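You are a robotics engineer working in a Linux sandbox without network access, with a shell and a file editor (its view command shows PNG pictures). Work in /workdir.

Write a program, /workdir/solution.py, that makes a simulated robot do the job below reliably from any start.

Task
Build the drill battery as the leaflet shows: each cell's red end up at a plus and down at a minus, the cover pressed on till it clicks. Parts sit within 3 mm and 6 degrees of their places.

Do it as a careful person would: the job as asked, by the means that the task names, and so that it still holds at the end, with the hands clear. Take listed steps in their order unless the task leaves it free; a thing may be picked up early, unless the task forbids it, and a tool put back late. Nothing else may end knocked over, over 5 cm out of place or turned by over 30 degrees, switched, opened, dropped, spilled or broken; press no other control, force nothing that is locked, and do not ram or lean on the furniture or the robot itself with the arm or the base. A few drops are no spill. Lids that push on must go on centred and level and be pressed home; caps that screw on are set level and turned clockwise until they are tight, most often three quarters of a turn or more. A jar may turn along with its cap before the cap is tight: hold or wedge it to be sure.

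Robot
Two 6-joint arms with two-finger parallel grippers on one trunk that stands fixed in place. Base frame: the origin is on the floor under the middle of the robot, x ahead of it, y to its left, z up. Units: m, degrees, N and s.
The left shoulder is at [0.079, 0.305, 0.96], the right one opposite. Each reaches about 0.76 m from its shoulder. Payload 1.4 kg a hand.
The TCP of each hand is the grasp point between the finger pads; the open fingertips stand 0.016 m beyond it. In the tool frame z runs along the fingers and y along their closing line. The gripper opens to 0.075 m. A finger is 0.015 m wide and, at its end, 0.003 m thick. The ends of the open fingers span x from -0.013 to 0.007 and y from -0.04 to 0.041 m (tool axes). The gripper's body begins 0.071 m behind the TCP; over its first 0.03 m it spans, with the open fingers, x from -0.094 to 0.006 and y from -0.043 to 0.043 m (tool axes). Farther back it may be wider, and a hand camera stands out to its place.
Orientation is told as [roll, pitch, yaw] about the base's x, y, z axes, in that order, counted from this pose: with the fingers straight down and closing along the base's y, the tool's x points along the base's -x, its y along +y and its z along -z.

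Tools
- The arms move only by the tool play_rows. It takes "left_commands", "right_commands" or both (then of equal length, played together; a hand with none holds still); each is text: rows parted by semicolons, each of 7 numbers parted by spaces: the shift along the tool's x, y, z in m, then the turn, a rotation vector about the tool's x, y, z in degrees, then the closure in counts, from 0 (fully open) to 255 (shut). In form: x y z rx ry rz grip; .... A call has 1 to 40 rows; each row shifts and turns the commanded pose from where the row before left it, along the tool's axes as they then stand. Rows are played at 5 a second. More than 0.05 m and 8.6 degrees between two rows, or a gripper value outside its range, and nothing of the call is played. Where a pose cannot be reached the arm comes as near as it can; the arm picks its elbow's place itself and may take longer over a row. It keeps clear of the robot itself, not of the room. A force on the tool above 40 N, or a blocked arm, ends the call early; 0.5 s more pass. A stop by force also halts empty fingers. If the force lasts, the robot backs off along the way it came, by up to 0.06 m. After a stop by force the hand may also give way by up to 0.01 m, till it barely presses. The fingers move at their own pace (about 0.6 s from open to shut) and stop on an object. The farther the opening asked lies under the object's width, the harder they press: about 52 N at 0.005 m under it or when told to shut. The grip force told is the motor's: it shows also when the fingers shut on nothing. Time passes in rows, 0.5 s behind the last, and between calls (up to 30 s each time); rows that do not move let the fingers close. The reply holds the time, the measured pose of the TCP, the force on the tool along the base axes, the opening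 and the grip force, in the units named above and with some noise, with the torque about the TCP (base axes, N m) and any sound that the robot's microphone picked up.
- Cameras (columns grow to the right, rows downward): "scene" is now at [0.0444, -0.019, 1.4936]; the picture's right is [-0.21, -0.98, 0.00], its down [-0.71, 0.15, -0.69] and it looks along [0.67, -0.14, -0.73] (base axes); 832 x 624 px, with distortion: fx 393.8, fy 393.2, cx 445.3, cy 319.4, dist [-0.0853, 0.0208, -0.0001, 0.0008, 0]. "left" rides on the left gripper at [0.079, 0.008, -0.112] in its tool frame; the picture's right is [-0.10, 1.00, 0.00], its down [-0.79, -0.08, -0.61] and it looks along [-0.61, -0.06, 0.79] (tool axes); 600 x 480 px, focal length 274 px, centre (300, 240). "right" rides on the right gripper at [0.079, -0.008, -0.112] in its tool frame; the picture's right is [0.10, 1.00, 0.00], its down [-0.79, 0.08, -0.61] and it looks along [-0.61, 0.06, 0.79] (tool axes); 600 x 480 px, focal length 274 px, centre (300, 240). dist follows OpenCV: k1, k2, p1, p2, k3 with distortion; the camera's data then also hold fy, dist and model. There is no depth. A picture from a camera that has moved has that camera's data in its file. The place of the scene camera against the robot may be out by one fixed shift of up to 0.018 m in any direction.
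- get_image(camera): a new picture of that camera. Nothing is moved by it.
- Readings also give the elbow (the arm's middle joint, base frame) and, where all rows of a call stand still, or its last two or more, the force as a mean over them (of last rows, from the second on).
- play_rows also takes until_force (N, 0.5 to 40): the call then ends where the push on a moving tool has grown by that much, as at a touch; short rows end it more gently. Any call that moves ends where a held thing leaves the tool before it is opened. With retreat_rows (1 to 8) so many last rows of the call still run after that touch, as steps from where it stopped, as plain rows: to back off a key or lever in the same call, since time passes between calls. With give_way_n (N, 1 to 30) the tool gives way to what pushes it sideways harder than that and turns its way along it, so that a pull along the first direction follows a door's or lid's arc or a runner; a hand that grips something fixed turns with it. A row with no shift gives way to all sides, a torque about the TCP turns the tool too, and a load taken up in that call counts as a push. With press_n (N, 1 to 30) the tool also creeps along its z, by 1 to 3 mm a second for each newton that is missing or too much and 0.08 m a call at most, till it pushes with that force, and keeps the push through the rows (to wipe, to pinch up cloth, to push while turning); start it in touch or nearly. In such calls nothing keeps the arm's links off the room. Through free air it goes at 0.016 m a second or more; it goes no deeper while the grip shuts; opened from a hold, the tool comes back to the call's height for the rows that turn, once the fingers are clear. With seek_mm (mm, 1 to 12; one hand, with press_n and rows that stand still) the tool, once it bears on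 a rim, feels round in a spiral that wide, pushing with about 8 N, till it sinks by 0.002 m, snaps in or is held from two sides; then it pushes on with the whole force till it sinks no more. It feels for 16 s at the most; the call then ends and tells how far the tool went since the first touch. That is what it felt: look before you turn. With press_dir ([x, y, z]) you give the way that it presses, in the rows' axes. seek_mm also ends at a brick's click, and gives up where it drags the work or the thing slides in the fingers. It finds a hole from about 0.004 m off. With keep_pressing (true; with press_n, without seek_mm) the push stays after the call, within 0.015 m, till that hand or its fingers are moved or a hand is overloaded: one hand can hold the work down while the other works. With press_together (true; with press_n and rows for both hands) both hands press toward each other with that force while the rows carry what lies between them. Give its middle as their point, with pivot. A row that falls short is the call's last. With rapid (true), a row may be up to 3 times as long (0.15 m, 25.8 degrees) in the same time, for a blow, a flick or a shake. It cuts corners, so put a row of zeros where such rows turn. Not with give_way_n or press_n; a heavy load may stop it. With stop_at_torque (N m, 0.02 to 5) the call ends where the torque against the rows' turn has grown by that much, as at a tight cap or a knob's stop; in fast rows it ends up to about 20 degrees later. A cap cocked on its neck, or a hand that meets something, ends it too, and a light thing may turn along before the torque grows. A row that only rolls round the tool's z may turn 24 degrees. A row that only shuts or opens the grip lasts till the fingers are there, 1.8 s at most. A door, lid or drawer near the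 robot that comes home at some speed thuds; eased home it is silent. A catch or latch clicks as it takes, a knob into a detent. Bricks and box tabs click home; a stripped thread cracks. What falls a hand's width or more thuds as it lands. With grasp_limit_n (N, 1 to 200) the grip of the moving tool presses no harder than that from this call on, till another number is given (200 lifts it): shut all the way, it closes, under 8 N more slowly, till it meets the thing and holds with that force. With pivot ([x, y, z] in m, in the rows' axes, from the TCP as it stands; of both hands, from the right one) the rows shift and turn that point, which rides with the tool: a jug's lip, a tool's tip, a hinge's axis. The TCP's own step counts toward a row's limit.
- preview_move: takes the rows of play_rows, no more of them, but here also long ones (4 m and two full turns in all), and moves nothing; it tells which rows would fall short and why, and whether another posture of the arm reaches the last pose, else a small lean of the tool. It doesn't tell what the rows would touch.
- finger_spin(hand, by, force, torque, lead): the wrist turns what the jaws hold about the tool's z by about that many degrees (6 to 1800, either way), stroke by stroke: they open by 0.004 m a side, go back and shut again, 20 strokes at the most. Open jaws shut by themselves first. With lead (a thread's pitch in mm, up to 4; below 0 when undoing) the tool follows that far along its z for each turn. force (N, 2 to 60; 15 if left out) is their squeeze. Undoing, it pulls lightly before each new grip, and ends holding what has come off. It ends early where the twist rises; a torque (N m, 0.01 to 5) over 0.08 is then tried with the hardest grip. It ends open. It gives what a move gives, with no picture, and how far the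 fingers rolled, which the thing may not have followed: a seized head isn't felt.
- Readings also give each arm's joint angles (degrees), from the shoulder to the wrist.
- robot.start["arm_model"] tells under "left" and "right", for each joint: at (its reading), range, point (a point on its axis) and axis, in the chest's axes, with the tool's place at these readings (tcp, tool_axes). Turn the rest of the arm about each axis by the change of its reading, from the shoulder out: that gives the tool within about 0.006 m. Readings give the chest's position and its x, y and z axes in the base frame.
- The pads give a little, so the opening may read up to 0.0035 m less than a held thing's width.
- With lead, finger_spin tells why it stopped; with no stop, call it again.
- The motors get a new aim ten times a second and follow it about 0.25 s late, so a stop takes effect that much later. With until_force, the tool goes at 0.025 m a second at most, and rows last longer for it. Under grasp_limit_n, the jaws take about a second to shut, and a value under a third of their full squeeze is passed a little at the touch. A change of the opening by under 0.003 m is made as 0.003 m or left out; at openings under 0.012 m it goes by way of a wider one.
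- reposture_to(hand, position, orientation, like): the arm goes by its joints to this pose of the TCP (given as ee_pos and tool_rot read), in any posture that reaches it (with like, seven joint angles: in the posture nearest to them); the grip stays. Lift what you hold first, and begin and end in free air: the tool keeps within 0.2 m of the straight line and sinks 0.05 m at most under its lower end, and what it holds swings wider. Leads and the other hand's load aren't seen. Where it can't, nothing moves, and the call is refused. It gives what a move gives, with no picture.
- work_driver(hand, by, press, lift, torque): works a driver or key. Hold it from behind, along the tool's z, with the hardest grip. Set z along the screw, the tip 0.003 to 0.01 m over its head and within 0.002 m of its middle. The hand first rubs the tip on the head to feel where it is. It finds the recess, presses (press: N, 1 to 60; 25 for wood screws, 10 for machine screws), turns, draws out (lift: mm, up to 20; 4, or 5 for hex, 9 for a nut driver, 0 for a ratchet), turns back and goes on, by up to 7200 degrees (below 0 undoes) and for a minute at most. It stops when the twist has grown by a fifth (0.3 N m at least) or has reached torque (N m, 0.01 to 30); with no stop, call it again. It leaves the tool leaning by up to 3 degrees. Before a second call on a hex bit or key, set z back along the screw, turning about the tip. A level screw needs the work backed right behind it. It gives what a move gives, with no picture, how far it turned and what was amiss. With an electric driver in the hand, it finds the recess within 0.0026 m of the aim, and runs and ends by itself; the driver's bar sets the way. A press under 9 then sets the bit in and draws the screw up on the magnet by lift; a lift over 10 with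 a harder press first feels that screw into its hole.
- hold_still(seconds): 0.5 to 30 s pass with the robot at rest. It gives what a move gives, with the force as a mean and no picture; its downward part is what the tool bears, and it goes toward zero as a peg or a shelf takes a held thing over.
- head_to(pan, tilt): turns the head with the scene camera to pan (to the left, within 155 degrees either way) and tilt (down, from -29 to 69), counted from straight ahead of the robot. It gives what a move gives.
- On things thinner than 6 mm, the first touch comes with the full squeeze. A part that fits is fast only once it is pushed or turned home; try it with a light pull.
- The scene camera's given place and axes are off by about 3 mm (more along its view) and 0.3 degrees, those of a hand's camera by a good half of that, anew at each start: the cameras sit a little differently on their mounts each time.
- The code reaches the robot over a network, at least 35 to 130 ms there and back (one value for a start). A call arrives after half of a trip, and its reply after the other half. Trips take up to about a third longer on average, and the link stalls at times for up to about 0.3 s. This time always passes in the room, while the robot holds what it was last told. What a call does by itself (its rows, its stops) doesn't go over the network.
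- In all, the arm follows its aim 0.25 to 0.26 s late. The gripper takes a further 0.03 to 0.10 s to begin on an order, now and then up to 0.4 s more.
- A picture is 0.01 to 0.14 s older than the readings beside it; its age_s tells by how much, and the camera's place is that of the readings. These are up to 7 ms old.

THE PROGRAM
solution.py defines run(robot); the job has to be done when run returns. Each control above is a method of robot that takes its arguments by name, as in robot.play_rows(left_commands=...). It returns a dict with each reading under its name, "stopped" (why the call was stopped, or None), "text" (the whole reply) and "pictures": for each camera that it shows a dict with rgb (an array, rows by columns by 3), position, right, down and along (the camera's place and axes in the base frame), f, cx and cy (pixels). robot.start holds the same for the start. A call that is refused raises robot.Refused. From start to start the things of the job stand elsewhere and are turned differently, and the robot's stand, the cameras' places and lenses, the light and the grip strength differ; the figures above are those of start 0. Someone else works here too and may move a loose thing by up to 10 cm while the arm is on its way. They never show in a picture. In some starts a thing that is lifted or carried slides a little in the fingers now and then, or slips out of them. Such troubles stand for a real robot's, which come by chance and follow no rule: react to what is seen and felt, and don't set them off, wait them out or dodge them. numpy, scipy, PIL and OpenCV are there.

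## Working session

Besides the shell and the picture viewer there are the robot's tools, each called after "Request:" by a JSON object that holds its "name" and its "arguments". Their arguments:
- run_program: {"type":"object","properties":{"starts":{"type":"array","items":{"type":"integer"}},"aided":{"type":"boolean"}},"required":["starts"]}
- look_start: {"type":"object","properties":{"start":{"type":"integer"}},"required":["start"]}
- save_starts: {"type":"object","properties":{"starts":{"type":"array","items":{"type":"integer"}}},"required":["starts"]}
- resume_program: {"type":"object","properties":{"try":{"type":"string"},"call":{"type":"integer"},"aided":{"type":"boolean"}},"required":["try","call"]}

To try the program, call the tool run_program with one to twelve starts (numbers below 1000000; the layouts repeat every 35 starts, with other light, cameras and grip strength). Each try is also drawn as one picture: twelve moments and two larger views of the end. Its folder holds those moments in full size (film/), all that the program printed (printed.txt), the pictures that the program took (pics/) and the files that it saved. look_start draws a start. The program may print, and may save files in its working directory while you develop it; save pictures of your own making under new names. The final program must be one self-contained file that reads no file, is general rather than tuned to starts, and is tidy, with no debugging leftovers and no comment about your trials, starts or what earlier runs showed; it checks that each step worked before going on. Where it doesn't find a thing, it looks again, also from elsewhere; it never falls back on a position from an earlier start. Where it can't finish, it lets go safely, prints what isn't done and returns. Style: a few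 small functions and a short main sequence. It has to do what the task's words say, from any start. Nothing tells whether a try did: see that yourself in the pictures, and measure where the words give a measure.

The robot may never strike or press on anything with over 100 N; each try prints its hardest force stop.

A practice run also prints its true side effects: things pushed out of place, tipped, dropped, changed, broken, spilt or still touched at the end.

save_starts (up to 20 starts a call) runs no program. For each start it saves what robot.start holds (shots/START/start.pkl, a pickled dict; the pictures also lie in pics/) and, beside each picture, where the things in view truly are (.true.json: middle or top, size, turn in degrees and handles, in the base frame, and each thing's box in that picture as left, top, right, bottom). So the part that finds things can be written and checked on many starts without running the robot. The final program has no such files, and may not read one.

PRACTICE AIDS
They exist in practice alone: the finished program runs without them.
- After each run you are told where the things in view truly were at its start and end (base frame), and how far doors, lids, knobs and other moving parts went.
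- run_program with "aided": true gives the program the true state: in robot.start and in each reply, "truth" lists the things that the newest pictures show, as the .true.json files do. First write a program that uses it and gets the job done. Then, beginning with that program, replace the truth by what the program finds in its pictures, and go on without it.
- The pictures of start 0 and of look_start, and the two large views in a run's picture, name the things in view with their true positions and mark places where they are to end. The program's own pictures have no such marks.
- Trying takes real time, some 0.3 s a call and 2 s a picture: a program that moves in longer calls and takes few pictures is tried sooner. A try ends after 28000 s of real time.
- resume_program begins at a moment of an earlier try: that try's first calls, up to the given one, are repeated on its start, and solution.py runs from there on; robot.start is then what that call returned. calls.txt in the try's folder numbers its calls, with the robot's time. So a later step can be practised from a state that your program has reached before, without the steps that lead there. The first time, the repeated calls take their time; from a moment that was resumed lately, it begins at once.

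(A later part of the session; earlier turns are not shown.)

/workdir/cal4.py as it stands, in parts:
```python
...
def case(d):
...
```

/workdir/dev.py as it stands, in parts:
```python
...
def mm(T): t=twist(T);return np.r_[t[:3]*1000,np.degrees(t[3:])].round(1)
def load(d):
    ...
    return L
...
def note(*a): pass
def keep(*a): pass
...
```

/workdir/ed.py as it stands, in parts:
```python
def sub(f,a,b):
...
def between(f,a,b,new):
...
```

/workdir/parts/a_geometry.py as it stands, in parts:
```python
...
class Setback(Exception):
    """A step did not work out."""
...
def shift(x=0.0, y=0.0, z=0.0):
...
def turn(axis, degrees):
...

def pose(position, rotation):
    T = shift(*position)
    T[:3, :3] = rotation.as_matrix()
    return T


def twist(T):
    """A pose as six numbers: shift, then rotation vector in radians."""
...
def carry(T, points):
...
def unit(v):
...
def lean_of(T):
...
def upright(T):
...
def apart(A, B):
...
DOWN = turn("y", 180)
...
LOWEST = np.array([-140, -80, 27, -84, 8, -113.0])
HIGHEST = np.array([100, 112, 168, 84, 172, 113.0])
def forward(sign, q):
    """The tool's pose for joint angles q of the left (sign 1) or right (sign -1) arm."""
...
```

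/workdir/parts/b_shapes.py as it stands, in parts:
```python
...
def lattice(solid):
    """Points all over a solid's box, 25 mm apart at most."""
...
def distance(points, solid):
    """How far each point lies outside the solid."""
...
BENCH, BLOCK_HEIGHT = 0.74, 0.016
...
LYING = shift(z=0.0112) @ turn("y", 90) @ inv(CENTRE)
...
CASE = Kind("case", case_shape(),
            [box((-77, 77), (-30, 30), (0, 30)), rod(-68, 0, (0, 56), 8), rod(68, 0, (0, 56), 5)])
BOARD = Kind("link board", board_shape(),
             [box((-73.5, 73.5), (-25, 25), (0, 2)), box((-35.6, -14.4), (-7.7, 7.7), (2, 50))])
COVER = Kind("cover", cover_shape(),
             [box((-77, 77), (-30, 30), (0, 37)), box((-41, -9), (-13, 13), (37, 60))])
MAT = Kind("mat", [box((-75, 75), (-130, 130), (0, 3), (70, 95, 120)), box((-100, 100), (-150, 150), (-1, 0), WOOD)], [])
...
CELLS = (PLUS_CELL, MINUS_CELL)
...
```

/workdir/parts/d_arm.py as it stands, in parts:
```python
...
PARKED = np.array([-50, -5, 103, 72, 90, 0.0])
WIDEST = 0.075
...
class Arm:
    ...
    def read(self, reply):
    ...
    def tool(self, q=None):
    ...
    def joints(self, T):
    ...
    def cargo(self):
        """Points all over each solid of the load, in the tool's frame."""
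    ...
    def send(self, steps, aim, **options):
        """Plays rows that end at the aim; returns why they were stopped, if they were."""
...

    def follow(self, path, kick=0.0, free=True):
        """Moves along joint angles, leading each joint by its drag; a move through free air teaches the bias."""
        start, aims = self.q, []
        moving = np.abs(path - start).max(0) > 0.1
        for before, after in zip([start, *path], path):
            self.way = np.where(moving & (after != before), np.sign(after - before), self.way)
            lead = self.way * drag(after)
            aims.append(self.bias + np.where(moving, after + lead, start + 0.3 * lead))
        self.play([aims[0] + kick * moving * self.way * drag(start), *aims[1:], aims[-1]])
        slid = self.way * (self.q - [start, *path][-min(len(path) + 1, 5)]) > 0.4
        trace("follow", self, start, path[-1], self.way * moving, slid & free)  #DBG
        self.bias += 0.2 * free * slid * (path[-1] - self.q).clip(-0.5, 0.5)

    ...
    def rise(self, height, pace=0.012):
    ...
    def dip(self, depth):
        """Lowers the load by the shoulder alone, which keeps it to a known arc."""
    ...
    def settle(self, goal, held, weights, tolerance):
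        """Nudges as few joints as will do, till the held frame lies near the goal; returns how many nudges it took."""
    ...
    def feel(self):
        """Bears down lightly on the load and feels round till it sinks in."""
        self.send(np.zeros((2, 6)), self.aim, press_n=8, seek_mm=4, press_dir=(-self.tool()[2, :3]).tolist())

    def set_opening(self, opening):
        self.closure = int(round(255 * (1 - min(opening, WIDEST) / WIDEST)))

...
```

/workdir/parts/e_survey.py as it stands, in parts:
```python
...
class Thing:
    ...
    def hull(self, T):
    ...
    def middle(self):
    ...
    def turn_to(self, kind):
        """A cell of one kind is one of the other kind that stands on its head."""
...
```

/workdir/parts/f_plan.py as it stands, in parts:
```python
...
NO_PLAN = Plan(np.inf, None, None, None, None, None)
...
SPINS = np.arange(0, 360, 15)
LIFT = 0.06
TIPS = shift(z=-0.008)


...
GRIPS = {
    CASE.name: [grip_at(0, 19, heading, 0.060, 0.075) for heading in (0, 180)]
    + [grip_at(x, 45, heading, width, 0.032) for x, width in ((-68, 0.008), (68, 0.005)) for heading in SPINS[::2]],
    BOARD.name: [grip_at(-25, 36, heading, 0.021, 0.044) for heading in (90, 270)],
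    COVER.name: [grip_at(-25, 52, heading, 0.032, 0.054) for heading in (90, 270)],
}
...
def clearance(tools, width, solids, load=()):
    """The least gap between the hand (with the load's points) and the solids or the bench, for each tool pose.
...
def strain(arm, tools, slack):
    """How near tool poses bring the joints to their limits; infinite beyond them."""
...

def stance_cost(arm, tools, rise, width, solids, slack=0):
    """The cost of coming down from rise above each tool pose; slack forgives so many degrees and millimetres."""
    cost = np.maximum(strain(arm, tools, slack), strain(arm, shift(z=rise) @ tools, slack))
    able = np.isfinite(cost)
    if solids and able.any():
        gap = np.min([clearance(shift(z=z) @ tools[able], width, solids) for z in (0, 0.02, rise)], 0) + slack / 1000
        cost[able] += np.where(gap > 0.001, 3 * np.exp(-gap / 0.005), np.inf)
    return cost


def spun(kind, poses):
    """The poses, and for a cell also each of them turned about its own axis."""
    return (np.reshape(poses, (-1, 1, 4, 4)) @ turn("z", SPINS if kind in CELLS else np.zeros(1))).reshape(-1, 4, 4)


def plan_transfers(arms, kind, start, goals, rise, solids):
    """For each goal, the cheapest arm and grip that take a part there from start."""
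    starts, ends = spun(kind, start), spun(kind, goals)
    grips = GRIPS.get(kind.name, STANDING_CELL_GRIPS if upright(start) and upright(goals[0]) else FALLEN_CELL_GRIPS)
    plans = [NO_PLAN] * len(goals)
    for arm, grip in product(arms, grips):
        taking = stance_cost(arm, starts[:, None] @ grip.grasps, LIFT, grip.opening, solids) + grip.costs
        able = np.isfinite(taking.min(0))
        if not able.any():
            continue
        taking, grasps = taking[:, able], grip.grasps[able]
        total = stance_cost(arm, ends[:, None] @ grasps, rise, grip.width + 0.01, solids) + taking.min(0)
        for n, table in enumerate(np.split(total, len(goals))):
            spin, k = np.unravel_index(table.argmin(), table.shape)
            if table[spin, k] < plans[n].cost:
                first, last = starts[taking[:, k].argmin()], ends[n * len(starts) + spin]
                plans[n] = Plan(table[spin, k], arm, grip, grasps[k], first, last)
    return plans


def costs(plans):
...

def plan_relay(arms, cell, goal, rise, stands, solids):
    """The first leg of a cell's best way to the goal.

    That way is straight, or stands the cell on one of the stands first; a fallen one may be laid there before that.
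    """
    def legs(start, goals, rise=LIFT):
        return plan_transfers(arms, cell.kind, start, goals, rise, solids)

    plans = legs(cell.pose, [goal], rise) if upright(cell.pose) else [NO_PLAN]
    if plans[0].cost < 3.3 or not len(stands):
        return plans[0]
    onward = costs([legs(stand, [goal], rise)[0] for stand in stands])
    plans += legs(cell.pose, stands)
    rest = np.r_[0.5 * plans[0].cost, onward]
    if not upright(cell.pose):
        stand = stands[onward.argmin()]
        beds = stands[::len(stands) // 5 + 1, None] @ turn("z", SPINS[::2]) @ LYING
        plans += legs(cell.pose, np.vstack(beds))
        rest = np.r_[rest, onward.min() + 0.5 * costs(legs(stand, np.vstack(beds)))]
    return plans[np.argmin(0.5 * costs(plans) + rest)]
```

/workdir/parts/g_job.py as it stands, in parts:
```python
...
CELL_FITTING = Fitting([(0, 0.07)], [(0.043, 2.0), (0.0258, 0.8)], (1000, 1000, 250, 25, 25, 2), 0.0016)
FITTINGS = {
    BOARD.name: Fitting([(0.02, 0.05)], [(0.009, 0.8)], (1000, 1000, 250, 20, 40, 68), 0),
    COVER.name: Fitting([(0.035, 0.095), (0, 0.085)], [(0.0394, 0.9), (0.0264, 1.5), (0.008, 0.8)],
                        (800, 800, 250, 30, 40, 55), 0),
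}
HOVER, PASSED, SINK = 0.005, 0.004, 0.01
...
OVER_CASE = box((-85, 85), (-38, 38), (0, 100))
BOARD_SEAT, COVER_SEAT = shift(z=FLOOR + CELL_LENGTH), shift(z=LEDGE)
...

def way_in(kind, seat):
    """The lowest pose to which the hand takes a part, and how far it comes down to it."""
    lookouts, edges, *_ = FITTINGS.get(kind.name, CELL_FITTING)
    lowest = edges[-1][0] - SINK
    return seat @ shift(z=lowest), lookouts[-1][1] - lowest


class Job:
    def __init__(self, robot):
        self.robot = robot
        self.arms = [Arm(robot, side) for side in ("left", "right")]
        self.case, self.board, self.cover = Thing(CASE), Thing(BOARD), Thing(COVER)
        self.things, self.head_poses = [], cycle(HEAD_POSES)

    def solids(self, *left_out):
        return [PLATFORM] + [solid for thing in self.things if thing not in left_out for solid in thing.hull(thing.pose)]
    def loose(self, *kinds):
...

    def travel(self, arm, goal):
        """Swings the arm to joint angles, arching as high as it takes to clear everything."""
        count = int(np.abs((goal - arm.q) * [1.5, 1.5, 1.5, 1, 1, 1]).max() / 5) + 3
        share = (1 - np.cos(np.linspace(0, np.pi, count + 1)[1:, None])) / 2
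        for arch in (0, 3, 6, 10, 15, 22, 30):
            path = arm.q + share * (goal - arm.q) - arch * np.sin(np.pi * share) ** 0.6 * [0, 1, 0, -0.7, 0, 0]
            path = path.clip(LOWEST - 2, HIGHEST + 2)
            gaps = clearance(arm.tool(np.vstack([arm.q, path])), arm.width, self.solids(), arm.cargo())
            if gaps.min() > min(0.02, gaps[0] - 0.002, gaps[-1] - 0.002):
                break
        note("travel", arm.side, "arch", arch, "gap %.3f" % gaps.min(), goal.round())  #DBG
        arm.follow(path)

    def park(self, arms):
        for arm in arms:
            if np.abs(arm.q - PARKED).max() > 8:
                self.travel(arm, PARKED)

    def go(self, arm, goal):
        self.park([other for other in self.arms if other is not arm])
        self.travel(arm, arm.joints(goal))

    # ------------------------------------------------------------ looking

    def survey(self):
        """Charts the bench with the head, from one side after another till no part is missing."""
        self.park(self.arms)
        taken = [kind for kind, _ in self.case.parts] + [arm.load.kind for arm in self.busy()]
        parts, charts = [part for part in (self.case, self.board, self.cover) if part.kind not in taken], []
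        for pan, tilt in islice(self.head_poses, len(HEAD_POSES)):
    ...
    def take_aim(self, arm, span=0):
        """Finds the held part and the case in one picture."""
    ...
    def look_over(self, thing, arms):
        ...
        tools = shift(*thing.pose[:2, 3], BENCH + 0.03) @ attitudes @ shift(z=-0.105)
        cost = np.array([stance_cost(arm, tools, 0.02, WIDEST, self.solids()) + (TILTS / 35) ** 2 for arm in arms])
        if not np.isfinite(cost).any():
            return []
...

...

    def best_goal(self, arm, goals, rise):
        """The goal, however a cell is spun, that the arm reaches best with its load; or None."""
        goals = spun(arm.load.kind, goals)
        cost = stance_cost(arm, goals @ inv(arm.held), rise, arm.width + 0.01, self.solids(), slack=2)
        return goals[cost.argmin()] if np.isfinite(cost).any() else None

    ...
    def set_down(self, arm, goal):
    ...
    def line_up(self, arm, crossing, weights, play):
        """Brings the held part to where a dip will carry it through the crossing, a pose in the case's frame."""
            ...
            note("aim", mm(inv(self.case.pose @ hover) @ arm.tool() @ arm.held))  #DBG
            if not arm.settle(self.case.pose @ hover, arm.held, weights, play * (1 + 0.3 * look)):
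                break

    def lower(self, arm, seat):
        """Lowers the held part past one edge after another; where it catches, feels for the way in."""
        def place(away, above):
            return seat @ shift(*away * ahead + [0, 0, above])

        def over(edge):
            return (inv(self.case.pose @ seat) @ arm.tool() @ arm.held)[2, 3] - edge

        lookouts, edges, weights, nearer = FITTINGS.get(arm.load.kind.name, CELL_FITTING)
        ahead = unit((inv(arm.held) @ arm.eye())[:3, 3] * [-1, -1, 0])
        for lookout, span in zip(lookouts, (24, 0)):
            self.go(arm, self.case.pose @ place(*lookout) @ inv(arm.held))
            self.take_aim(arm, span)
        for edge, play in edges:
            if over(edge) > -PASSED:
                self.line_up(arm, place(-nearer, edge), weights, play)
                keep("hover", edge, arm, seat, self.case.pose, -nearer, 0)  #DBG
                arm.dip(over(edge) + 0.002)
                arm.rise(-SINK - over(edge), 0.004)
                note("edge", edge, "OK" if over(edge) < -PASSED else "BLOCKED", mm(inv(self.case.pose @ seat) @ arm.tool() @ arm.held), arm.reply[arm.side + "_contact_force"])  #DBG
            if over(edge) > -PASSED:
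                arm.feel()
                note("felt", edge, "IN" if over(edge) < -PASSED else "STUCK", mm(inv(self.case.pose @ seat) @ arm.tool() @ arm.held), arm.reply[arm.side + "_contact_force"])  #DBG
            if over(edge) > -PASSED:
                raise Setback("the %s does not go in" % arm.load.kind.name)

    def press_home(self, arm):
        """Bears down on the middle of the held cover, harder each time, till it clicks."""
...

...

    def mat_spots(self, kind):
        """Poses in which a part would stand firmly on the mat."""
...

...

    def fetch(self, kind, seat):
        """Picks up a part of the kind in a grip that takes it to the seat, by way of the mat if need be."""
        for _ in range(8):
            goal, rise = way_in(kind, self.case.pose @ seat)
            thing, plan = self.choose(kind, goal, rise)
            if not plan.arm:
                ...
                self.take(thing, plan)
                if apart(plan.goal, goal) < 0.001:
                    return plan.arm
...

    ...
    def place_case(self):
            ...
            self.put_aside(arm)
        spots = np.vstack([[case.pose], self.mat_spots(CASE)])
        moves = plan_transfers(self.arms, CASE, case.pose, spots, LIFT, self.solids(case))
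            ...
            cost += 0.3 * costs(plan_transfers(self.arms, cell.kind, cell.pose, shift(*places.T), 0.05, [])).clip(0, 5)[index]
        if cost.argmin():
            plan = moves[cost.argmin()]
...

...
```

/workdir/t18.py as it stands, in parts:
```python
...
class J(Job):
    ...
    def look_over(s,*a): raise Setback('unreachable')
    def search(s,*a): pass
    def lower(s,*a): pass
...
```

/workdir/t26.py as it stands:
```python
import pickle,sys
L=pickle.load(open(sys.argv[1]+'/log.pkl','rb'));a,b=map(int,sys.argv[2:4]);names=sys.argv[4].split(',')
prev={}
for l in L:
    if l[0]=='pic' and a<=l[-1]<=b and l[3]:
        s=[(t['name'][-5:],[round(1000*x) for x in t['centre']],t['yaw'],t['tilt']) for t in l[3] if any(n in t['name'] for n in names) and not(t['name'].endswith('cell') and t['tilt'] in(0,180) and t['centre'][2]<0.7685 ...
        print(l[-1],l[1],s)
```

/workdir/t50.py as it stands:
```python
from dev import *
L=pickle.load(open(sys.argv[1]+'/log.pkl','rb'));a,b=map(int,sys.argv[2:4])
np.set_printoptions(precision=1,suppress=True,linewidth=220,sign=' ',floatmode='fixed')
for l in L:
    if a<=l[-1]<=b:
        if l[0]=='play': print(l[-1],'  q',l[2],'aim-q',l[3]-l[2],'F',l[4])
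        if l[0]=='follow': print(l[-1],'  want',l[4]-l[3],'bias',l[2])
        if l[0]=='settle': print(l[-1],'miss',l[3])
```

```bash
cd /workdir && grep -h -B3 -A3 -E "felt .* IN" runs/020_start{9,17,3}/notes.txt | cut -c1-260; python t26.py runs/020_start9 45 56 case,cell
```

```text
[348 533] aim [-0.7 -0.7 -2.9 -0.1  0.4 -0.5]
[350 536] edge 0.0394 BLOCKED [-0.8 -0.9 39.1 -0.   0.1 -0.5] [6.3, 2.8, 10.0]
[351 541] TEXT stopped in row 2 (right hand): it sank and bears again, or is held from two sides; the commanded pose is now the measured one ['the right tool went since the first touch: [0.0008, 0.0006, -0.0386]', 'stopped in row 2 (right hand): it sank and be
[351 541] felt 0.0394 IN [-0.1  1.1  1.6  0.3 -0.3 -0.2] [-0.4, 0.5, 2.7]
[352 544] TEXT None ['heard: snap']
[352 544] push 16 [ 0.1  1.2  1.   0.5 -0.3 -0.4] [-2.0, -1.6, 0.2] [-0.19, 0.23, 0.12]
[355 546] rough 0.85
--
[368 592] aim [-0.9 -1.1 -3.3 -0.1  0.3  0.1]
[370 596] edge 0.0394 BLOCKED [-0.4  2.4 38.4  1.3  0.1  0.2] [5.8, -4.7, 9.0]
[371 603] TEXT stopped in row 2 (left hand): it sank and bears again, or is held from two sides; the commanded pose is now the measured one ['the left tool went since the first touch: [0.0003, 0.0007, -0.0019]', 'heard: snap', 'stopped in row 2 (left hand): it
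[371 603] felt 0.0394 IN [ 0.8  0.1  0.3  1.4 -0.1 -0.1] [-2.5, 1.8, 1.8]
[372 606] push 16 [ 1.5 -0.1  0.8  1.5 -0.2 -0.1] [0.5, 0.1, -0.4] [-0.15, 0.1, 0.06]
[375 608] rough 0.90
[375 608] sight case 0.80 [ 1.6 -1.2  0.1  0.1 -0.3 -0.2]
46 right [(' case', [491, -24, 771], 2.0, 0), (' cell', [440, -13, 799], 121.0, 179), ('block', [505, -210, 748], -90.0, 0), ('block', [502, 274, 748], -93.0, 0)]
50 right [(' case', [491, -24, 771], 2.0, 0), (' cell', [443, -13, 798], 123.0, 179), ('block', [505, -210, 748], -90.0, 0), ('block', [502, 274, 748], -93.0, 0)]
52 right [(' case', [491, -24, 771], 2.0, 0), (' cell', [442, -12, 798], 121.0, 179), ('block', [505, -210, 748], -90.0, 0), ('block', [502, 274, 748], -93.0, 0)]
```

```bash
cd /workdir && awk -F'[][ ]' '$2>=43 && $2<=60' runs/020_start11/notes.txt | grep -v -E "rough|chart" | cut -c1-260; python t26.py runs/020_start11 43 58 case,cell | cut -c1-200; python t40.py runs/020_start11 41 52; python t50.py runs/020_start11 46 62
```

```text
[43 91] held d down 0.63 [-0.  -0.1  0.   0.1 -0.  -0. ]
[43 91] sight case 0.74 [-0.8 -0.2  0.1  0.1  0.  -0.1]
[43 91] aim [-1.9 -3.7 -2.7 -0.   0.5 -0.1]
[45 93] held d down 0.64 [ 0.  -0.   0.  -0.1 -0.  -0. ]
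[45 93] sight case 0.74 [ 0.2 -0.5  0.6 -0.   0.   0. ]
[45 93] aim [-0.3 -1.3 -2.4 -0.2  0.2  2.3]
[47 96] edge 0.043 OK [-3.  -1.  34.9 -0.2  0.4  2.3] [1.8, 1.1, 3.8]
[49 97] held d down 0.56 [ 0.1 -0.  -0.  -0.1 -0.   0. ]
[49 97] sight case 0.72 [ 0.2  0.1 -0.7  0.1  0.1 -0.2]
[49 97] aim [-0.5  0.6 -0.1 -0.1  0.1  0.2]
[51 101] edge 0.0258 BLOCKED [-1.  -0.1 27.  -0.1 -0.1  0.2] [0.3, 0.0, 6.0]
[52 110] TEXT stopped in row 2 (right hand): it sank and bears again, or is held from two sides; the commanded pose is now the measured one ['the right tool went since the first touch: [-0.0115, -0.0097, -0.0257]', 'stopped in row 2 (right hand): it sank and b
[52 110] felt 0.0258 IN [-11.9  -4.1   2.2  -0.   -4.5  -0.3] [-1.0, -0.3, 0.2]
[55 112] sight case 0.74 [ 8.3  5.8 -0.1  0.   0.3 -4.8]
[55 112] inspect d down [0.84 0.58 0.35]
[55 112] == take cell with its red end up left cost 1.0 0.022 tilt 35 [579.5 279.  742.   -0.    0.    0. ] [560.4  -6.6 762.8   0.   -0.5  -5.2]
[55 112] travel right arch 0 gap 0.024 [-50.  -5. 103.  72.  90.   0.]
[56 119] travel left arch 0 gap 0.048 [ 2. 38. 89. 18. 91.  5.]
[58 124] sight end up 0.76 [ 0.3 -1.7  0.8 -0.   0.1  0. ]
[60 126] sight end up 0.75 [ 0.1 -0.2  0.2  0.1  0.1  0. ]
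43 right [(' case', [538, 17, 771], 180.0, 0), (' cell', [592, 2, 811], 107.0, 180), ('block', [544, 225, 748], -92.0, 0), ('block', [546, -307, 748], -103.0, 0)]
45 right [(' case', [538, 17, 771], 180.0, 0), (' cell', [591, 5, 812], 109.0, 180), ('block', [544, 225, 748], -92.0, 0), ('block', [546, -307, 748], -103.0, 0)]
49 right [(' case', [538, 17, 771], 180.0, 0), (' cell', [590, 6, 797], 107.0, 180), ('block', [544, 225, 748], -92.0, 0), ('block', [546, -307, 748], -103.0, 0)]
55 right [(' case', [528, 12, 771], 176.0, 0), ('block', [544, 225, 748], -92.0, 0), ('block', [546, -307, 748], -103.0, 0)]
58 left [(' case', [528, 12, 771], 176.0, 0), ('block', [544, 225, 748], -92.0, 0)]
41 est [-44.3  11.7  93.4] true-est [-3.7 -1.7 -2.4] lean est 0.6 true 179 foot est [-44.1  11.8] cam [ 71.  89. 154.] [0.538, 0.017, 0.771] 180.0
43 est [-49.9  16.8  70.8] true-est [-4.1 -1.8 -2.8] lean est 0.0 true 180 foot est [-49.9  16.8] cam [ 68.  91. 130.] [0.538, 0.017, 0.771] 180.0
45 est [-50.   14.   71.1] true-est [-3.  -2.  -2.1] lean est 0.4 true 180 foot est [-50.1  14. ] cam [ 65.  93. 129.] [0.538, 0.017, 0.771] 180.0
49 est [-49.1  12.4  56.2] true-est [-2.9 -1.4 -2.2] lean est 0.4 true 180 foot est [-49.2  12.3] cam [ 68.  87. 114.] [0.538, 0.017, 0.771] 180.0
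46   q [29.6 55.6 62.7 21.0 87.8 -4.4] aim-q [-0.3  1.4  0.1 -0.5 -0.4 -0.3] F [-6.2, -3.5, 0.9]
46   want [ 0.0  0.4  0.0  0.0  0.0  0.0] bias [-0.1 -0.3 -0.2 -0.2 -0.0 -0.0]
47   q [29.6 55.9 63.1 20.4 87.8 -4.3] aim-q [-0.3  1.7  1.1 -2.0 -0.4 -0.4] F [1.8, 1.1, 3.8]
47   want [-0.0  0.4  0.6 -1.0 -0.0 -0.0] bias [-0.1 -0.3 -0.2 -0.2 -0.0 -0.0]
48   q [30.1 56.0 64.5 18.2 89.5 -2.2] aim-q [ 0.4  1.6  0.7 -1.5  0.9  0.9] F [1.5, 0.4, 3.2]
48   want [ 0.3  0.2  1.1 -2.1  1.5  2.1] bias [-0.1 -0.3 -0.2 -0.2 -0.0 -0.0]
49 miss [-0.5  0.6 -0.0 -0.0  0.1  0.0]
50   q [30.0 56.4 64.3 18.3 89.5 -2.2] aim-q [ 0.1  1.8  0.3 -0.7  0.4  0.2] F [-7.7, -5.3, 2.5]
50   want [ 0.0  0.7  0.0  0.0  0.0  0.0] bias [-0.1 -0.3 -0.2 -0.2 -0.0 -0.0]
51   q [30.0 56.4 64.5 18.0 89.5 -2.2] aim-q [ 0.1  2.5  1.7 -3.2  0.3  0.3] F [0.3, 0.0, 6.0]
51   want [-0.0  1.0  0.9 -1.9  0.0 -0.0] bias [-0.1 -0.3 -0.2 -0.2 -0.0 -0.0]
52   q [29.7 52.9 80.1  1.6 89.5 -2.2] aim-q [ 0.0  0.0  0.0  0.0  0.0  0.0] F [-1.0, -0.3, 0.2]
53   q [29.7 52.9 80.1  1.6 89.5 -2.1] aim-q [ 0.0  0.2  0.2 -0.6  0.3  0.2] F [-0.4, -1.0, 0.1]
54   q [29.7 48.9 78.2  7.5 89.5 -2.1] aim-q [ 0.1 -2.3 -1.7  1.6  0.3  0.2] F [-1.2, -1.6, -5.2]
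54   want [-0.0 -4.1 -2.2  6.4 -0.0 -0.0] bias [-0.1 -0.3 -0.2 -0.2 -0.0 -0.0]
56   q [-50.0  -5.6 103.4  71.9  91.0   0.2] aim-q [-0.7 -0.8  0.6  1.2  0.0  0.7] F [3.8, -4.5, 2.8]
56   want [-79.7 -53.9  24.8  64.5   0.5   2.1] bias [-0.1 -0.3 -0.2 -0.2 -0.0 -0.0]
57   q [  2.4  37.6  88.8  18.1  90.3   4.4] aim-q [ 0.6  1.7 -0.8 -1.2  1.8  1.0] F [-9.8, 1.7, 1.8]
57   want [ 52.4  42.7 -13.7 -54.1   1.0   4.3] bias [-0.0 -0.2 -0.2 -0.0 -0.0 -0.1]
59   q [  2.6  41.1  90.9  12.6  90.4   4.7] aim-q [ 0.6  1.5  1.8 -1.2  1.8  1.0] F [0.0, 1.1, 3.4]
59   want [ 0.2  3.4  2.9 -5.4  0.8  0.3] bias [-0.0 -0.1 -0.1  0.0 -0.0 -0.1]
61   q [  2.6  44.4  92.4   8.1  90.7   4.7] aim-q [ 0.1  1.5  1.9 -1.4  1.5  0.9] F [0.5, 0.8, 2.8]
61   want [ 0.0  3.2  2.2 -4.6  0.8  0.1] bias [-0.0 -0.2  0.0  0.0 -0.0 -0.1]
61 miss [-2.6 -1.2 -0.1  0.2 -0.2  0.0]
62   q [  2.6  44.3  92.3  10.0  90.9   4.6] aim-q [ 0.2  0.4  0.5  0.6  1.4  0.3] F [-6.0, 0.0, -0.7]
62   want [ 0.0  0.0  0.0  1.2  0.5  0.0] bias [-0.0 -0.2  0.1  0.0 -0.0 -0.1]
62 miss [ 1.1 -0.3 -1.0  0.1  0.6  0.1]
```

```bash
cd /workdir && mkdir -p old/v18 && cp parts/* old/v18/ && cat ed.py && cat > e1.py <<'E'
from ed import *
D,F,G,S='parts/d_arm.py','parts/f_plan.py','parts/g_job.py','parts/e_survey.py'
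sub(D,'''    def follow(self, path, kick=0.0, free=True):''','''    def anchor(self):
        """Commands the present pose outright, since a stop of either arm or a seek shifts what is commanded."""
        q = self.q.clip(LOWEST, HIGHEST)
        T = forward(self.sign, q) @ inv(DOWN)
        angles = Rotation.from_matrix(T[:3, :3]).as_euler("xyz", degrees=True)
        self.read(self.robot.reposture_to(hand=self.side, position=T[:3, 3].tolist(), orientation=angles.tolist(),
                                          like=np.insert(q, 2, 0).tolist()))
        self.aim = q

    def follow(self, path, kick=0.0, free=True):''')
sub(D,'''        """Bears down lightly on the load and feels round till it sinks in."""
        self.send(''','''        """Bears down lightly on the load and feels round; tells whether it sank in."""
        return self.send(''')
sub(D,'''    def set_opening(''','''    def parked(self):
        return np.abs(self.q - PARKED).max() < 8

    def set_opening(''')

sub(F,'''LIFT = 0.06
''','''LIFT = 0.06
ABOVE = (0, LIFT)
''')
between(F,'def stance_cost','def spun','''def backed(tools, away, up):
    """Tool poses raised by up, and moved level by away in the sense in which the hand's camera looks."""
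    ahead = unit(tools[..., :3, :3] @ [-0.079, 0, 0.112] * [1, 1, 0])
    return shift(away * ahead[..., 0], away * ahead[..., 1], up) @ tools


def stance_cost(arm, tools, lookout, width, solids, slack=0):
    """The cost of coming down to each tool pose from the lookout; slack forgives so many degrees and millimetres."""
    cost = np.maximum(strain(arm, tools, slack), strain(arm, backed(tools, *lookout), slack))
    able = np.isfinite(cost)
    if solids and able.any():
        gap = np.min([clearance(backed(tools[able], *at), width, solids) for at in ((0, 0), (0, 0.02), lookout)], 0)
        gap += slack / 1000
        cost[able] += np.where(gap > 0.001, 3 * np.exp(-gap / 0.005), np.inf)
    return cost


''')
sub(F,'def plan_transfers(arms, kind, start, goals, rise, solids):','def plan_transfers(arms, kind, start, goals, lookout, solids):')
sub(F,'grip.grasps, LIFT, grip.opening','grip.grasps, ABOVE, grip.opening')
sub(F,'@ grasps, rise, grip.width','@ grasps, lookout, grip.width')
t=open(F).read();t=t[:t.index('def plan_relay')]+'''def seating_costs(arms, kind, goals, lookout, solids):
    """For each goal, the cost of bringing a larger part there in the grip that suits best."""
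    return np.min([stance_cost(arm, goals[:, None] @ grip.grasps, lookout, grip.width + 0.01, solids) + grip.costs
                   for arm, grip in product(arms, GRIPS[kind.name])], (0, 2))


def plan_relay(arms, thing, goal, lookout, stands, solids):
    """The first leg of a part's best way to the goal.

    That way is straight, or stands the part on one of the stands first; a fallen cell may be laid there before that.
    """
    def legs(start, goals, lookout=ABOVE):
        return plan_transfers(arms, thing.kind, start, goals, lookout, solids)

    plans = legs(thing.pose, [goal], lookout) if upright(thing.pose) else [NO_PLAN]
    if plans[0].cost < 3.3 or not len(stands):
        return plans[0]
    onward = costs([legs(stand, [goal], lookout)[0] for stand in stands])
    plans += legs(thing.pose, stands)
    rest = np.r_[0.5 * plans[0].cost, onward]
    if thing.kind in CELLS and not upright(thing.pose):
        stand = stands[onward.argmin()]
        beds = np.vstack(stands[::len(stands) // 5 + 1, None] @ turn("z", SPINS[::2]) @ LYING)
        plans += legs(thing.pose, beds)
        rest = np.r_[rest, onward.min() + 0.5 * costs(legs(stand, beds))]
    return plans[np.argmin(0.5 * costs(plans) + rest)]
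''';open(F,'w').write(t)

between(G,'def way_in','class Job','''def way_in(kind, seat):
    """The lowest pose to which the hand takes a part, and the lookout from which it comes down to it."""
    ((away, above), *_), edges, *_ = FITTINGS.get(kind.name, CELL_FITTING)
    lowest = edges[-1][0] - SINK
    return seat @ shift(z=lowest), (away, above - lowest)


''')
between(G,'    def travel(','    # ------------------------------------------------------------ looking','''    def route(self, arm, goal):
        """A swing to joint angles that arches as high as it takes to clear everything, and the least gap on it."""
        count = int(np.abs((goal - arm.q) * [1.5, 1.5, 1.5, 1, 1, 1]).max() / 5) + 3
        share, routes = (1 - np.cos(np.linspace(0, np.pi, count + 1)[1:, None])) / 2, []
        for arch in (0, 3, 6, 10, 15, 22, 30):
            path = arm.q + share * (goal - arm.q) - arch * np.sin(np.pi * share) ** 0.6 * [0, 1, 0, -0.7, 0, 0]
            path = path.clip(LOWEST - 2, HIGHEST + 2)
            gaps = clearance(arm.tool(np.vstack([arm.q, path])), arm.width, self.solids(), arm.cargo())
            routes.append((path, gaps[1:].min()))
            if gaps.min() > min(0.02, gaps[0] - 0.002, gaps[-1] - 0.002):
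                break
        note("travel", arm.side, "arch", arch, "gap %.3f" % max(r[1] for r in routes), goal.round())  #DBG
        return max(routes, key=lambda route: route[1])

    def park(self, arms):
        for arm in arms:
            if not arm.parked():
                arm.follow(self.route(arm, PARKED)[0])

    def go(self, arm, goal):
        """Swings an arm to a pose, with the other one out of its way."""
        self.park([other for other in self.arms if other is not arm])
        if arm.parked():
            arm.anchor()
        path, gap = self.route(arm, arm.joints(goal))
        if gap < -0.002 or norm((arm.tool(path[-1]) - goal)[:3, 3]) > 0.02:
            raise Setback("the %s arm has no clear way" % arm.side)
        arm.follow(path)

''')
sub(G,'stance_cost(arm, tools, 0.02, WIDEST','stance_cost(arm, tools, (0, 0.02), WIDEST')
sub(G,'def best_goal(self, arm, goals, rise):','def best_goal(self, arm, goals, lookout):')
sub(G,'inv(arm.held), rise, arm.width','inv(arm.held), lookout, arm.width')
sub(G,'''            if not arm.settle(self.case.pose @ hover, arm.held, weights, play * (1 + 0.3 * look)):
                break
''','''            if not arm.settle(self.case.pose @ hover, arm.held, weights, play * (1 + 0.3 * look)):
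                break
        if norm(weights @ twist(inv(self.case.pose @ hover) @ arm.tool() @ arm.held)) > play + 2.5:
            raise Setback("the %s cannot be lined up" % arm.load.kind.name)
''')
between(G,'    def lower(','    def press_home','''    def lower(self, arm, seat):
        """Lowers the held part past one edge after another; where it catches, feels for the way in."""
        def place(away, above):
            return seat @ backed(inv(arm.held), away, above) @ arm.held

        def over(edge):
            return (inv(self.case.pose @ seat) @ arm.tool() @ arm.held)[2, 3] - edge

        lookouts, edges, weights, nearer = FITTINGS.get(arm.load.kind.name, CELL_FITTING)
        for lookout, span in zip(lookouts, (24, 0)):
            self.go(arm, self.case.pose @ place(*lookout) @ inv(arm.held))
            self.take_aim(arm, span)
        for edge, play in edges:
            if over(edge) > -PASSED:
                self.line_up(arm, place(-nearer, edge), weights, play)
                keep("hover", edge, arm, seat, self.case.pose, -nearer, 0)  #DBG
                arm.dip(over(edge) + 0.002)
                arm.rise(-SINK - over(edge), 0.004)
                note("edge", edge, "OK" if over(edge) < -PASSED else "BLOCKED", mm(inv(self.case.pose @ seat) @ arm.tool() @ arm.held), arm.reply[arm.side + "_contact_force"])  #DBG
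            if over(edge) > -PASSED and not (arm.feel() and over(edge) < -PASSED):
                note("felt STUCK", mm(inv(self.case.pose @ seat) @ arm.tool() @ arm.held))  #DBG
                raise Setback("the %s does not go in" % arm.load.kind.name)

''')
between(G,'    def mat_spots(','    def fetch(','''    def stands(self, thing):
        """Poses in which a part would stand firmly and clear of the others: on the mat, a long one also before it."""
        mat, solids = self.loose(MAT)[0].pose, self.solids(thing)
        if thing.kind in CELLS:
            spots, room = mat @ grid(np.arange(-2, 3) * 0.028, np.arange(-4, 5) * 0.027, [0]), 0.024
        elif thing is self.case:
            spots, room = mat @ grid((-0.04, -0.018, 0.005), np.arange(-2, 3) * 0.03, SPINS), 0.003
            spots = spots[self.on_mat(spots)]
        else:
            spots, room = mat @ grid((-0.13, -0.08, 0), np.arange(-3, 4) * 0.06, SPINS[::2]), 0.015
        points = carry(spots, lattice(thing.kind.hull[0]))
        return spots[np.min([distance(points, solid) for solid in solids], (0, 2)) > room] @ shift(z=0.003)

    def on_mat(self, poses):
        feet = carry(inv(self.loose(MAT)[0].pose) @ poses, list(product((-0.055, 0.055), (-0.015, 0.015), [0])))
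        return (np.abs(feet[..., :2]) < (0.075, 0.13)).all((-1, -2))

    def put_aside(self, arm):
        """Stands a held part where the arm gets to best, or else puts it where it was taken from."""
        goal = self.best_goal(arm, self.stands(arm.load), ABOVE)
        self.set_down(arm, arm.load.pose if goal is None else goal)

    def choose(self, kind, goal, lookout):
        """The part to fetch next, and the first leg of its way.

        A cell that has fallen on the case comes first, then one that stands the right way up, then one that lies.
        """
        def rank(thing):
            outside = distance(carry(inv(self.case.pose), [thing.middle()])[0], OVER_CASE) > 0
            return outside, round(lean_of(thing.pose) / 90)

        def cost(thing):
            return plan_transfers(self.arms, kind, thing.pose, [goal], lookout, self.solids(thing))[0].cost

        for cell in self.loose(*CELLS) * (kind in CELLS):
            cell.turn_to(kind)
            cell.pose = shift(z=max(0, BENCH + 0.011 - cell.middle()[2])) @ cell.pose
        if not self.loose(kind):
            raise Setback("no %s is found" % kind.name)
        first = min(map(rank, self.loose(kind)))
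        thing = min([thing for thing in self.loose(kind) if rank(thing) == first], key=cost)
        return thing, plan_relay(self.arms, thing, goal, lookout, self.stands(thing), self.solids(thing))

''')
sub(G,'''            goal, rise = way_in(kind, self.case.pose @ seat)
            thing, plan = self.choose(kind, goal, rise)''','''            goal, lookout = way_in(kind, self.case.pose @ seat)
            thing, plan = self.choose(kind, goal, lookout)''')
sub(G,'if apart(plan.goal, goal) < 0.001:','if norm((plan.goal - goal)[:3, 3]) < 0.001:')
between(G,'        spots = np.vstack([[case.pose]','        if cost.argmin():','''        spots = np.vstack([[case.pose], self.stands(case)])
        moves = plan_transfers(self.arms, CASE, case.pose, spots, ABOVE, self.solids(case))
        cost = np.r_[1.5 * (not self.on_mat(case.pose)), 1 + 0.5 * costs(moves[1:])]
        for part in self.loose(BOARD, COVER):
            goals, lookout = way_in(part.kind, spots @ (BOARD_SEAT if part is self.board else COVER_SEAT))
            solids = self.solids(part, case, *self.loose(*CELLS))
            straight = costs(plan_transfers(self.arms, part.kind, part.pose, goals, lookout, solids))
            relayed = 2.5 + 1.5 * seating_costs(self.arms, part.kind, goals, lookout, solids)
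            cost += np.minimum(straight, relayed).clip(0, 20)
        places, index = np.unique(spots[:, :3, 3] + [0, 0, 0.02], axis=0, return_inverse=True)
        for cell in self.loose(*CELLS):
            plans = plan_transfers(self.arms, cell.kind, cell.pose, shift(*places.T), ABOVE, [])
            cost += 0.3 * costs(plans).clip(0, 5)[index.ravel()]
''')
sub(G,'''            if np.abs(arm.q - PARKED).max() > 8:
                arm.shunned.append(arm.q)
                arm.rise(max(0, BENCH + 0.13 - arm.tool()[2, 3]))
''','''            if not arm.parked():
                arm.shunned.append(arm.q)
                for _ in range(2):
                    arm.rise(max(0, BENCH + 0.13 - arm.tool()[2, 3]))
                    with suppress(self.robot.Refused):
                        arm.anchor()
''')
sub('parts/a_geometry.py','''def pose(position''','''def grid(xs, ys, yaws):
    x, y, yaw = np.array(list(product(xs, ys, yaws))).T
    return shift(x, y) @ turn("z", yaw)


def pose(position''')
E
python e1.py && sed -i 's/def search(s,\*a): pass/def search(s,*a): pass/' t18.py && cat t38.py && python t18.py
```

```text
def sub(f,a,b):
    f='/workdir/parts/'+f;s=open(f).read();assert s.count(a)==1,(f,s.count(a),a);open(f,'w').write(s.replace(a,b))
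def between(f,a,b,new):
    f='/workdir/parts/'+f;s=open(f).read();i=s.index(a);j=s.index(b,i);open(f,'w').write(s[:i]+new+s[j:])Traceback (most recent call last):
  File "/workdir/e1.py", line 3, in <module>
    sub(D,'''    def follow(self, path, kick=0.0, free=True):''','''    def anchor(self):
    ~~~^^^^^^^^^^^^^^^^^^^^^^^^^^^^^^^^^^^^^^^^^^^^^^^^^^^^^^^^^^^^^^^^^^^^^^^^^^^^^^^^^^
            """Commands the present pose outright, since a stop of either arm or a seek shifts what is commanded."""
            ^^^^^^^^^^^^^^^^^^^^^^^^^^^^^^^^^^^^^^^^^^^^^^^^^^^^^^^^^^^^^^^^^^^^^^^^^^^^^^^^^^^^^^^^^^^^^^^^^^^^^^^^
    ...<6 lines>...
    
    
        def follow(self, path, kick=0.0, free=True):''')
        ^^^^^^^^^^^^^^^^^^^^^^^^^^^^^^^^^^^^^^^^^^^^^^^^
  File "/workdir/ed.py", line 2, in sub
    f='/workdir/parts/'+f;s=open(f).read();assert s.count(a)==1,(f,s.count(a),a);open(f,'w').write(s.replace(a,b))
                            ~~~~^^^
FileNotFoundError: [Errno 2] No such file or directory: '/workdir/parts/parts/d_arm.py'
```

```bash
cd /workdir && sed -i "s#^D,F,G,S=.*#D,F,G,S='d_arm.py','f_plan.py','g_job.py','e_survey.py'#; s#'parts/a_geometry.py'#'a_geometry.py'#; s#t=open(F).read()#t=open('parts/'+F).read()#; s#open(F,'w')#open('parts/'+F,'w')#; s#mat @ grid(#mat @ poses_at(#; s#def grid(#def poses_at(#" e1.py && python e1.py && cat t38.py && python t18.py
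```

```text
from t18 import *
rng=np.random.default_rng(int(sys.argv[1]));ok=n=0
for s in list(W)[int(sys.argv[1])::2]:
    job=world(s);job.place_case();print()
    base=list(job.things);cells=job.loose(*CELLS)
    for trial in range(4):
        keepn=rng.integers(0,8);order=rng.permutation(10);c0=cells[order[0]]
        others=[copy(cells[k]) for k in order[1:1+keepn]]
        while True:
            p=c0.pose[:2,3]+rng.normal(0,0.03,2)
            if all(norm(o.pose[:2,3]-p)>0.035 for o in others) and all(distance(np.r_[p,0.755],so)>0.022 for t in base if t.kind not in CELLS for so in t.hull(t.pose)): break
        h=rng.uniform(0,360);z=BENCH+0.016*(rng.random()<0.5)
        c=Thing(PLUS_CELL,shift(*p,z)@turn('z',h)@LYING)
        if trial==3: c=Thing(PLUS_CELL,shift(*p,z)@FLIP)
        job.things=[t for t in base if t.kind not in CELLS]+[c];hidden=others
        job.solids=lambda *lo,job=job,hidden=hidden:Job.solids(job,*lo)+[so for o in hidden for so in o.hull(o.pose)]
        job.case.parts=STEPS[:5];t=time.time()
        print(s,(p*1000).round(),'h %.0f z %.3f'%(h,z),'flip'*(trial==3),end=': ')
        try: job.fit(5);ok+=1
        except Setback as e: print('FAIL',e,end='')
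        for a in job.arms: a.load=None
        n+=1;print(' %.0fs'%(time.time()-t))
print(ok,n)
0: (2s) | r0.8/20/76  r0.6/20/73  r0.7/25/73  r1.0/30/73  r1.0/30/77  l3.3/50/61  r2.0/35/97  l2.0/40/62  l1.8/35/58  l2.3/45/83  l2.4/50/58  r0.7/25/84  4s
1: r1.2/15/78  -> [467.   2.]  (4s) | r0.5/10/72  r0.4/15/71  r0.5/20/70  r0.6/25/70  r0.8/25/64  l1.4/25/60  l1.4/20/62  l1.4/20/66  l1.4/20/70  l2.5/40/99  l0.7/25/73  r0.9/25/77  7s
2: l1.3/25/70  -> [479. -40.]  (3s) | r0.6/15/71  r0.6/15/68  r0.6/15/65  l0.6/20/64  l0.8/15/65  r1.8/40/107  r1.5/20/69  l1.7/25/59  l1.5/20/59  l1.7/30/88  r0.6/20/77  r0.6/25/86  6s
3: r1.5/35/92  -> [ 547. -120.]  (2s) | r0.4/15/74  r0.4/15/67  r0.4/20/66  r0.5/25/65  r0.9/30/66  l2.5/50/57  r2.4/45/108  l1.1/40/86  -> [509. -33.]  r1.7/30/80  l0.5/20/62  -> [510.  21.]  r1.7/30/70  l2.7/55/104  -> [509. -33.]  r1.9/30/58  r1.0/25/65  r1.9/-5/66  10s
4: (4s) | r0.3/10/88  r0.4/15/88  r0.4/15/83  r0.5/20/82  r0.9/20/72  l1.4/20/62  l1.8/30/77  l1.8/35/75  r1.8/30/109  l3.2/50/83  l1.8/40/57  r0.5/15/92  7s
5: (8s) | l0.3/10/78  l0.4/15/77  l0.4/15/67  l0.4/20/66  r0.8/5/82  r1.1/25/105  r1.2/20/99  r1.2/20/103  r1.2/20/105  l2.5/45/99  l1.4/-5/80  r0.6/15/88  12s
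6: r1.3/25/70  -> [470.  -7.]  (5s) | l0.3/15/72  l0.5/20/69  l0.5/20/60  l0.7/30/68  r1.0/20/62  r1.1/25/79  r1.3/20/72  r1.3/20/77  r1.4/25/86  l1.7/30/73  l0.7/20/67  r0.8/30/83  7s
7: l0.9/10/84  -> [443.   3.]  (5s) | r0.3/10/73  l0.4/15/80  l0.4/15/72  l0.5/20/72  l0.8/20/65  r1.3/25/83  r1.4/15/81  r1.4/15/73  r1.4/20/74  l3.3/50/107  l0.6/15/73  r0.7/20/79  8s
8: r0.8/10/76  -> [463. -59.]  (5s) | l0.4/20/70  l0.6/25/65  r0.7/15/65  r0.7/10/65  r0.9/10/68  r1.1/25/92  r1.2/20/86  l1.5/20/58  r1.5/25/97  l1.8/35/68  r0.6/20/80  r0.6/25/88  8s
9: r0.9/15/78  -> [487.  -3.]  (4s) | r0.3/15/70  l0.5/15/63  l0.5/20/62  l0.6/25/61  l0.9/30/66  l1.5/30/88  r1.4/20/77  r1.4/20/68  r1.6/20/57  r1.7/25/57  l0.8/25/68  r1.0/30/75  8s
10: l1.0/15/67  -> [515.  42.]  (3s) | l0.4/20/65  l0.7/25/64  l0.8/25/58  l1.0/30/61  r1.2/30/58  r1.5/35/62  r1.6/30/59  l1.8/35/93  r1.4/25/63  r3.0/35/88  l0.7/25/73  l0.9/30/82  5s
11: r1.1/20/61  -> [520. -77.]  (2s) | r0.7/20/66  r0.8/20/64  r0.8/20/63  l1.0/35/63  r0.9/25/64  r2.0/45/106  l2.1/40/55  l1.9/35/55  l1.8/35/66  l1.9/35/75  l0.7/10/69  -> [430.  43.]  r0.6/25/78  r0.8/30/87  4s
13: l1.6/30/60  -> [473.  93.]  (3s) | l0.5/15/69  l0.5/15/75  l0.5/10/75  l0.5/15/87  l1.1/30/105  r1.4/30/67  r1.8/35/70  l1.7/25/93  r1.8/35/59  l2.4/45/127  l0.6/20/75  l0.7/25/83  7s
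14: r0.8/10/111  -> [ 374. -127.]  (6s) | l0.3/15/69  l0.5/20/67  r0.5/5/102  r0.6/5/104  r0.8/5/106  r1.1/25/125  r1.2/20/120  l1.5/20/61  r1.3/20/124  l2.9/50/87  r0.4/10/103  r0.6/5/98  10s
15: (11s) | l0.5/15/79  l0.5/10/80  l0.4/10/89  l0.5/15/103  r0.8/20/67  r1.2/15/64  r1.4/20/69  r1.5/20/66  r1.5/20/62  l1.5/15/107  l1.1/-10/86  l1.4/0/82  15s
17: l1.8/40/62  -> [536. 101.]  (3s) | l0.3/15/75  l0.4/15/64  l0.5/20/62  l0.6/25/61  l1.7/45/78  r2.0/40/54  r2.5/45/53  l1.9/35/91  r2.4/45/55  r6.6/60/114  -> [500.  14.]  l1.7/30/63  l1.3/-5/65  l1.3/35/72  6s
18: l0.9/10/104  -> [394.  37.]  (8s) | r0.3/10/76  l0.4/10/96  l0.4/10/89  l0.4/15/88  l0.7/20/89  l1.1/10/96  r1.4/15/85  r1.4/15/79  r1.4/15/71  r1.4/20/72  l0.7/0/80  l1.0/10/92  13s
19: r0.9/15/106  -> [ 487. -141.]  (4s) | r0.3/10/93  r0.4/15/92  r0.4/15/83  r0.9/35/105  r0.7/20/72  l1.8/40/61  r1.8/30/107  l2.5/45/55  r1.9/35/97  l1.9/50/109  -> [452. -56.]  r1.4/20/66  r0.6/5/80  r0.9/5/83  10s
```

```bash
cd /workdir && for k in "chart case" "chart link board" "chart cover"; do echo $k; grep -h "$k" runs/020_*/notes.txt | sed -E 's/.*(case|board|cover) ([0-9.]+) .*/\2/' | sort -n | uniq -c | awk '{printf "%s:%s ",$2,$1}'; echo; done; cat t45.py
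```

```text
chart case
0.47:4 0.48:3 0.49:6 0.5:1 0.51:2 0.52:7 0.68:1 0.69:1 0.7:1 0.71:5 0.72:13 0.73:13 0.74:4 0.75:3 0.76:1 0.77:3 0.78:3 0.8:2 0.81:3 0.83:3 0.84:1 0.85:1 0.87:1 
chart link board
0.36:2 0.38:2 0.4:1 0.42:2 0.43:2 0.48:1 0.49:20 0.5:8 0.51:1 0.85:1 0.86:3 0.87:6 0.88:5 0.89:3 0.9:2 
chart cover
0.72:1 0.73:11 0.74:16 0.75:20 0.76:3 0.78:6 0.79:2 
from dev import *
H=pickle.load(open('v/heads.pkl','rb'))
G=[h for n,h in enumerate(H) if h[0].startswith(('018','016_start3','016_start18','016_start9')) or n%4==0]
R=[]
for r,c,p,T in G:
    v=View(p);case=Thing(CASE);tc=[t for t in T if t['name']=='battery case']
    tr={t['name']:t for t in T}
    if not tc: continue
    C=truepose(tc[0])
    for kind,seat in STEPS[:10]:
        if any(t['name']=='battery cell' and norm(np.array(t['centre'])-(C@seat@CENTRE)[:3,3])<0.005 for t in T): case.parts.append((kind,seat))
    parts=[case]+[Thing(k) for k,n in((BOARD,'link board'),(COVER,'battery cover')) if n in tr and tr[n]['centre'][2]<0.78]
    things=chart(v,parts);msg=''
    for t,n in zip(parts,[{'case':'battery case','cover':'battery cover'}.get(t.kind.name,t.kind.name) for t in parts]):
        if t not in things: msg+=' MISS '+n
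        elif apart(t.pose,truepose(tr[n]))>0.025 or abs(yaw_of(inv(t.pose)@truepose(tr[n])))>8: msg+=' BAD %s %s'%(n,mm(inv(t.pose)@truepose(tr[n])))
    R.append((int(r.split('start')[1]),r,c,np.array([t.pose[:2,3] for t in things if t.kind in(LEAFLET,MAT,BLOCK)])*1000))
    if msg: print(r,c,msg,flush=True)
for k in sorted(set(x[0] for x in R)):
    G=[x for x in R if x[0]==k];M=np.median([x[3] for x in G],0)
    for x in G:
        if np.abs(x[3]-M).max()>13: print('ODD',x[1:3],(x[3]-M).round().tolist())
print(len(R),'done')
```

```bash
cd /workdir && for f in runs/0{1,2}*/notes.txt; do grep -B3 "SETBACK.*left the tool" $f | grep -v TEXT | cut -c1-110 | sed "s#^#$(basename $(dirname $f)) #" | tail -n +1 | awk '{print}' ; done | grep -B1 SETBACK | grep -v '^--' | cut -c1-140; for f in runs/0{1,2}*/notes.txt; do echo -n "$(basename $(dirname $f)):$(grep -c 'SETBACK.*left the tool' $f)/$(grep -c width $f) "; done
```

```text
016_start10 [349 437] width 0.0211
016_start10 [350 439] SETBACK the right arm stopped: stopped in row 5 (right hand): the held thing left the tool; the comm
016_start10 [515 638] travel left arch 3 gap 0.027 [ 27.  35.  90.  21.  82. -15.]
016_start10 [516 641] SETBACK the left arm stopped: stopped in row 7 (left hand): the held thing left the tool; the comman
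016_start17 [34 87] width 0.021
016_start17 [35 90] SETBACK the left arm stopped: stopped in row 6 (left hand): the held thing left the tool; the commande
016_start3 [102 154] width 0.0211
016_start3 [103 156] SETBACK the right arm stopped: stopped in row 6 (right hand): the held thing left the tool; the comm
018_start3 [168 286] travel left arch 3 gap 0.018 [46. 61. 45. 33. 98. 12.]
018_start3 [169 290] SETBACK the left arm stopped in row 10 (left hand): the held thing left the tool; the commanded pose
018_start3 [629 1280] width 0.0192
018_start3 [630 1282] SETBACK the left arm stopped in row 3 (left hand): the held thing left the tool; the commanded pose
020_start18 [248 461] travel right arch 0 gap 0.025 [ 51.  48.  60.  62. 103.  66.]
020_start18 [249 464] SETBACK the right arm stopped in row 8 (right hand): the held thing left the tool; the commanded pos
020_start18 [470 879] width 0.0211
020_start18 [471 882] SETBACK the left arm stopped in row 7 (left hand): the held thing left the tool; the commanded pose 
020_start3 [211 329] width 0.0211
020_start3 [212 331] SETBACK the right arm stopped in row 6 (right hand): the held thing left the tool; the commanded pos
010_start8:0/3 011_start8:0/12 012_start3:0/0 012_start8:0/0 013_start8:0/0 014_start18:0/17 014_start2:0/12 014_start5:0/24 014_start8:0/22 015_start17:0/0 016_start0:0/26 016_start1:0/26 016_start10:2/32 016_start11:0/26 016_start13:0/26 016_start17:1/18 016_start18:0/31 016_start3:1/17 016_start4:0/28 016_start6:0/26 016_start7:0/26 016_start9:0/30 017_start10:0/0 017_start17:0/0 017_start18:0/0 017_start3:0/0 018_start17:0/14 018_start3:2/26 020_start10:0/13 020_start11:0/12 020_start17:0/14 020_start18:2/23 020_start3:1/19 020_start9:0/13 021_start3:0/0 
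```

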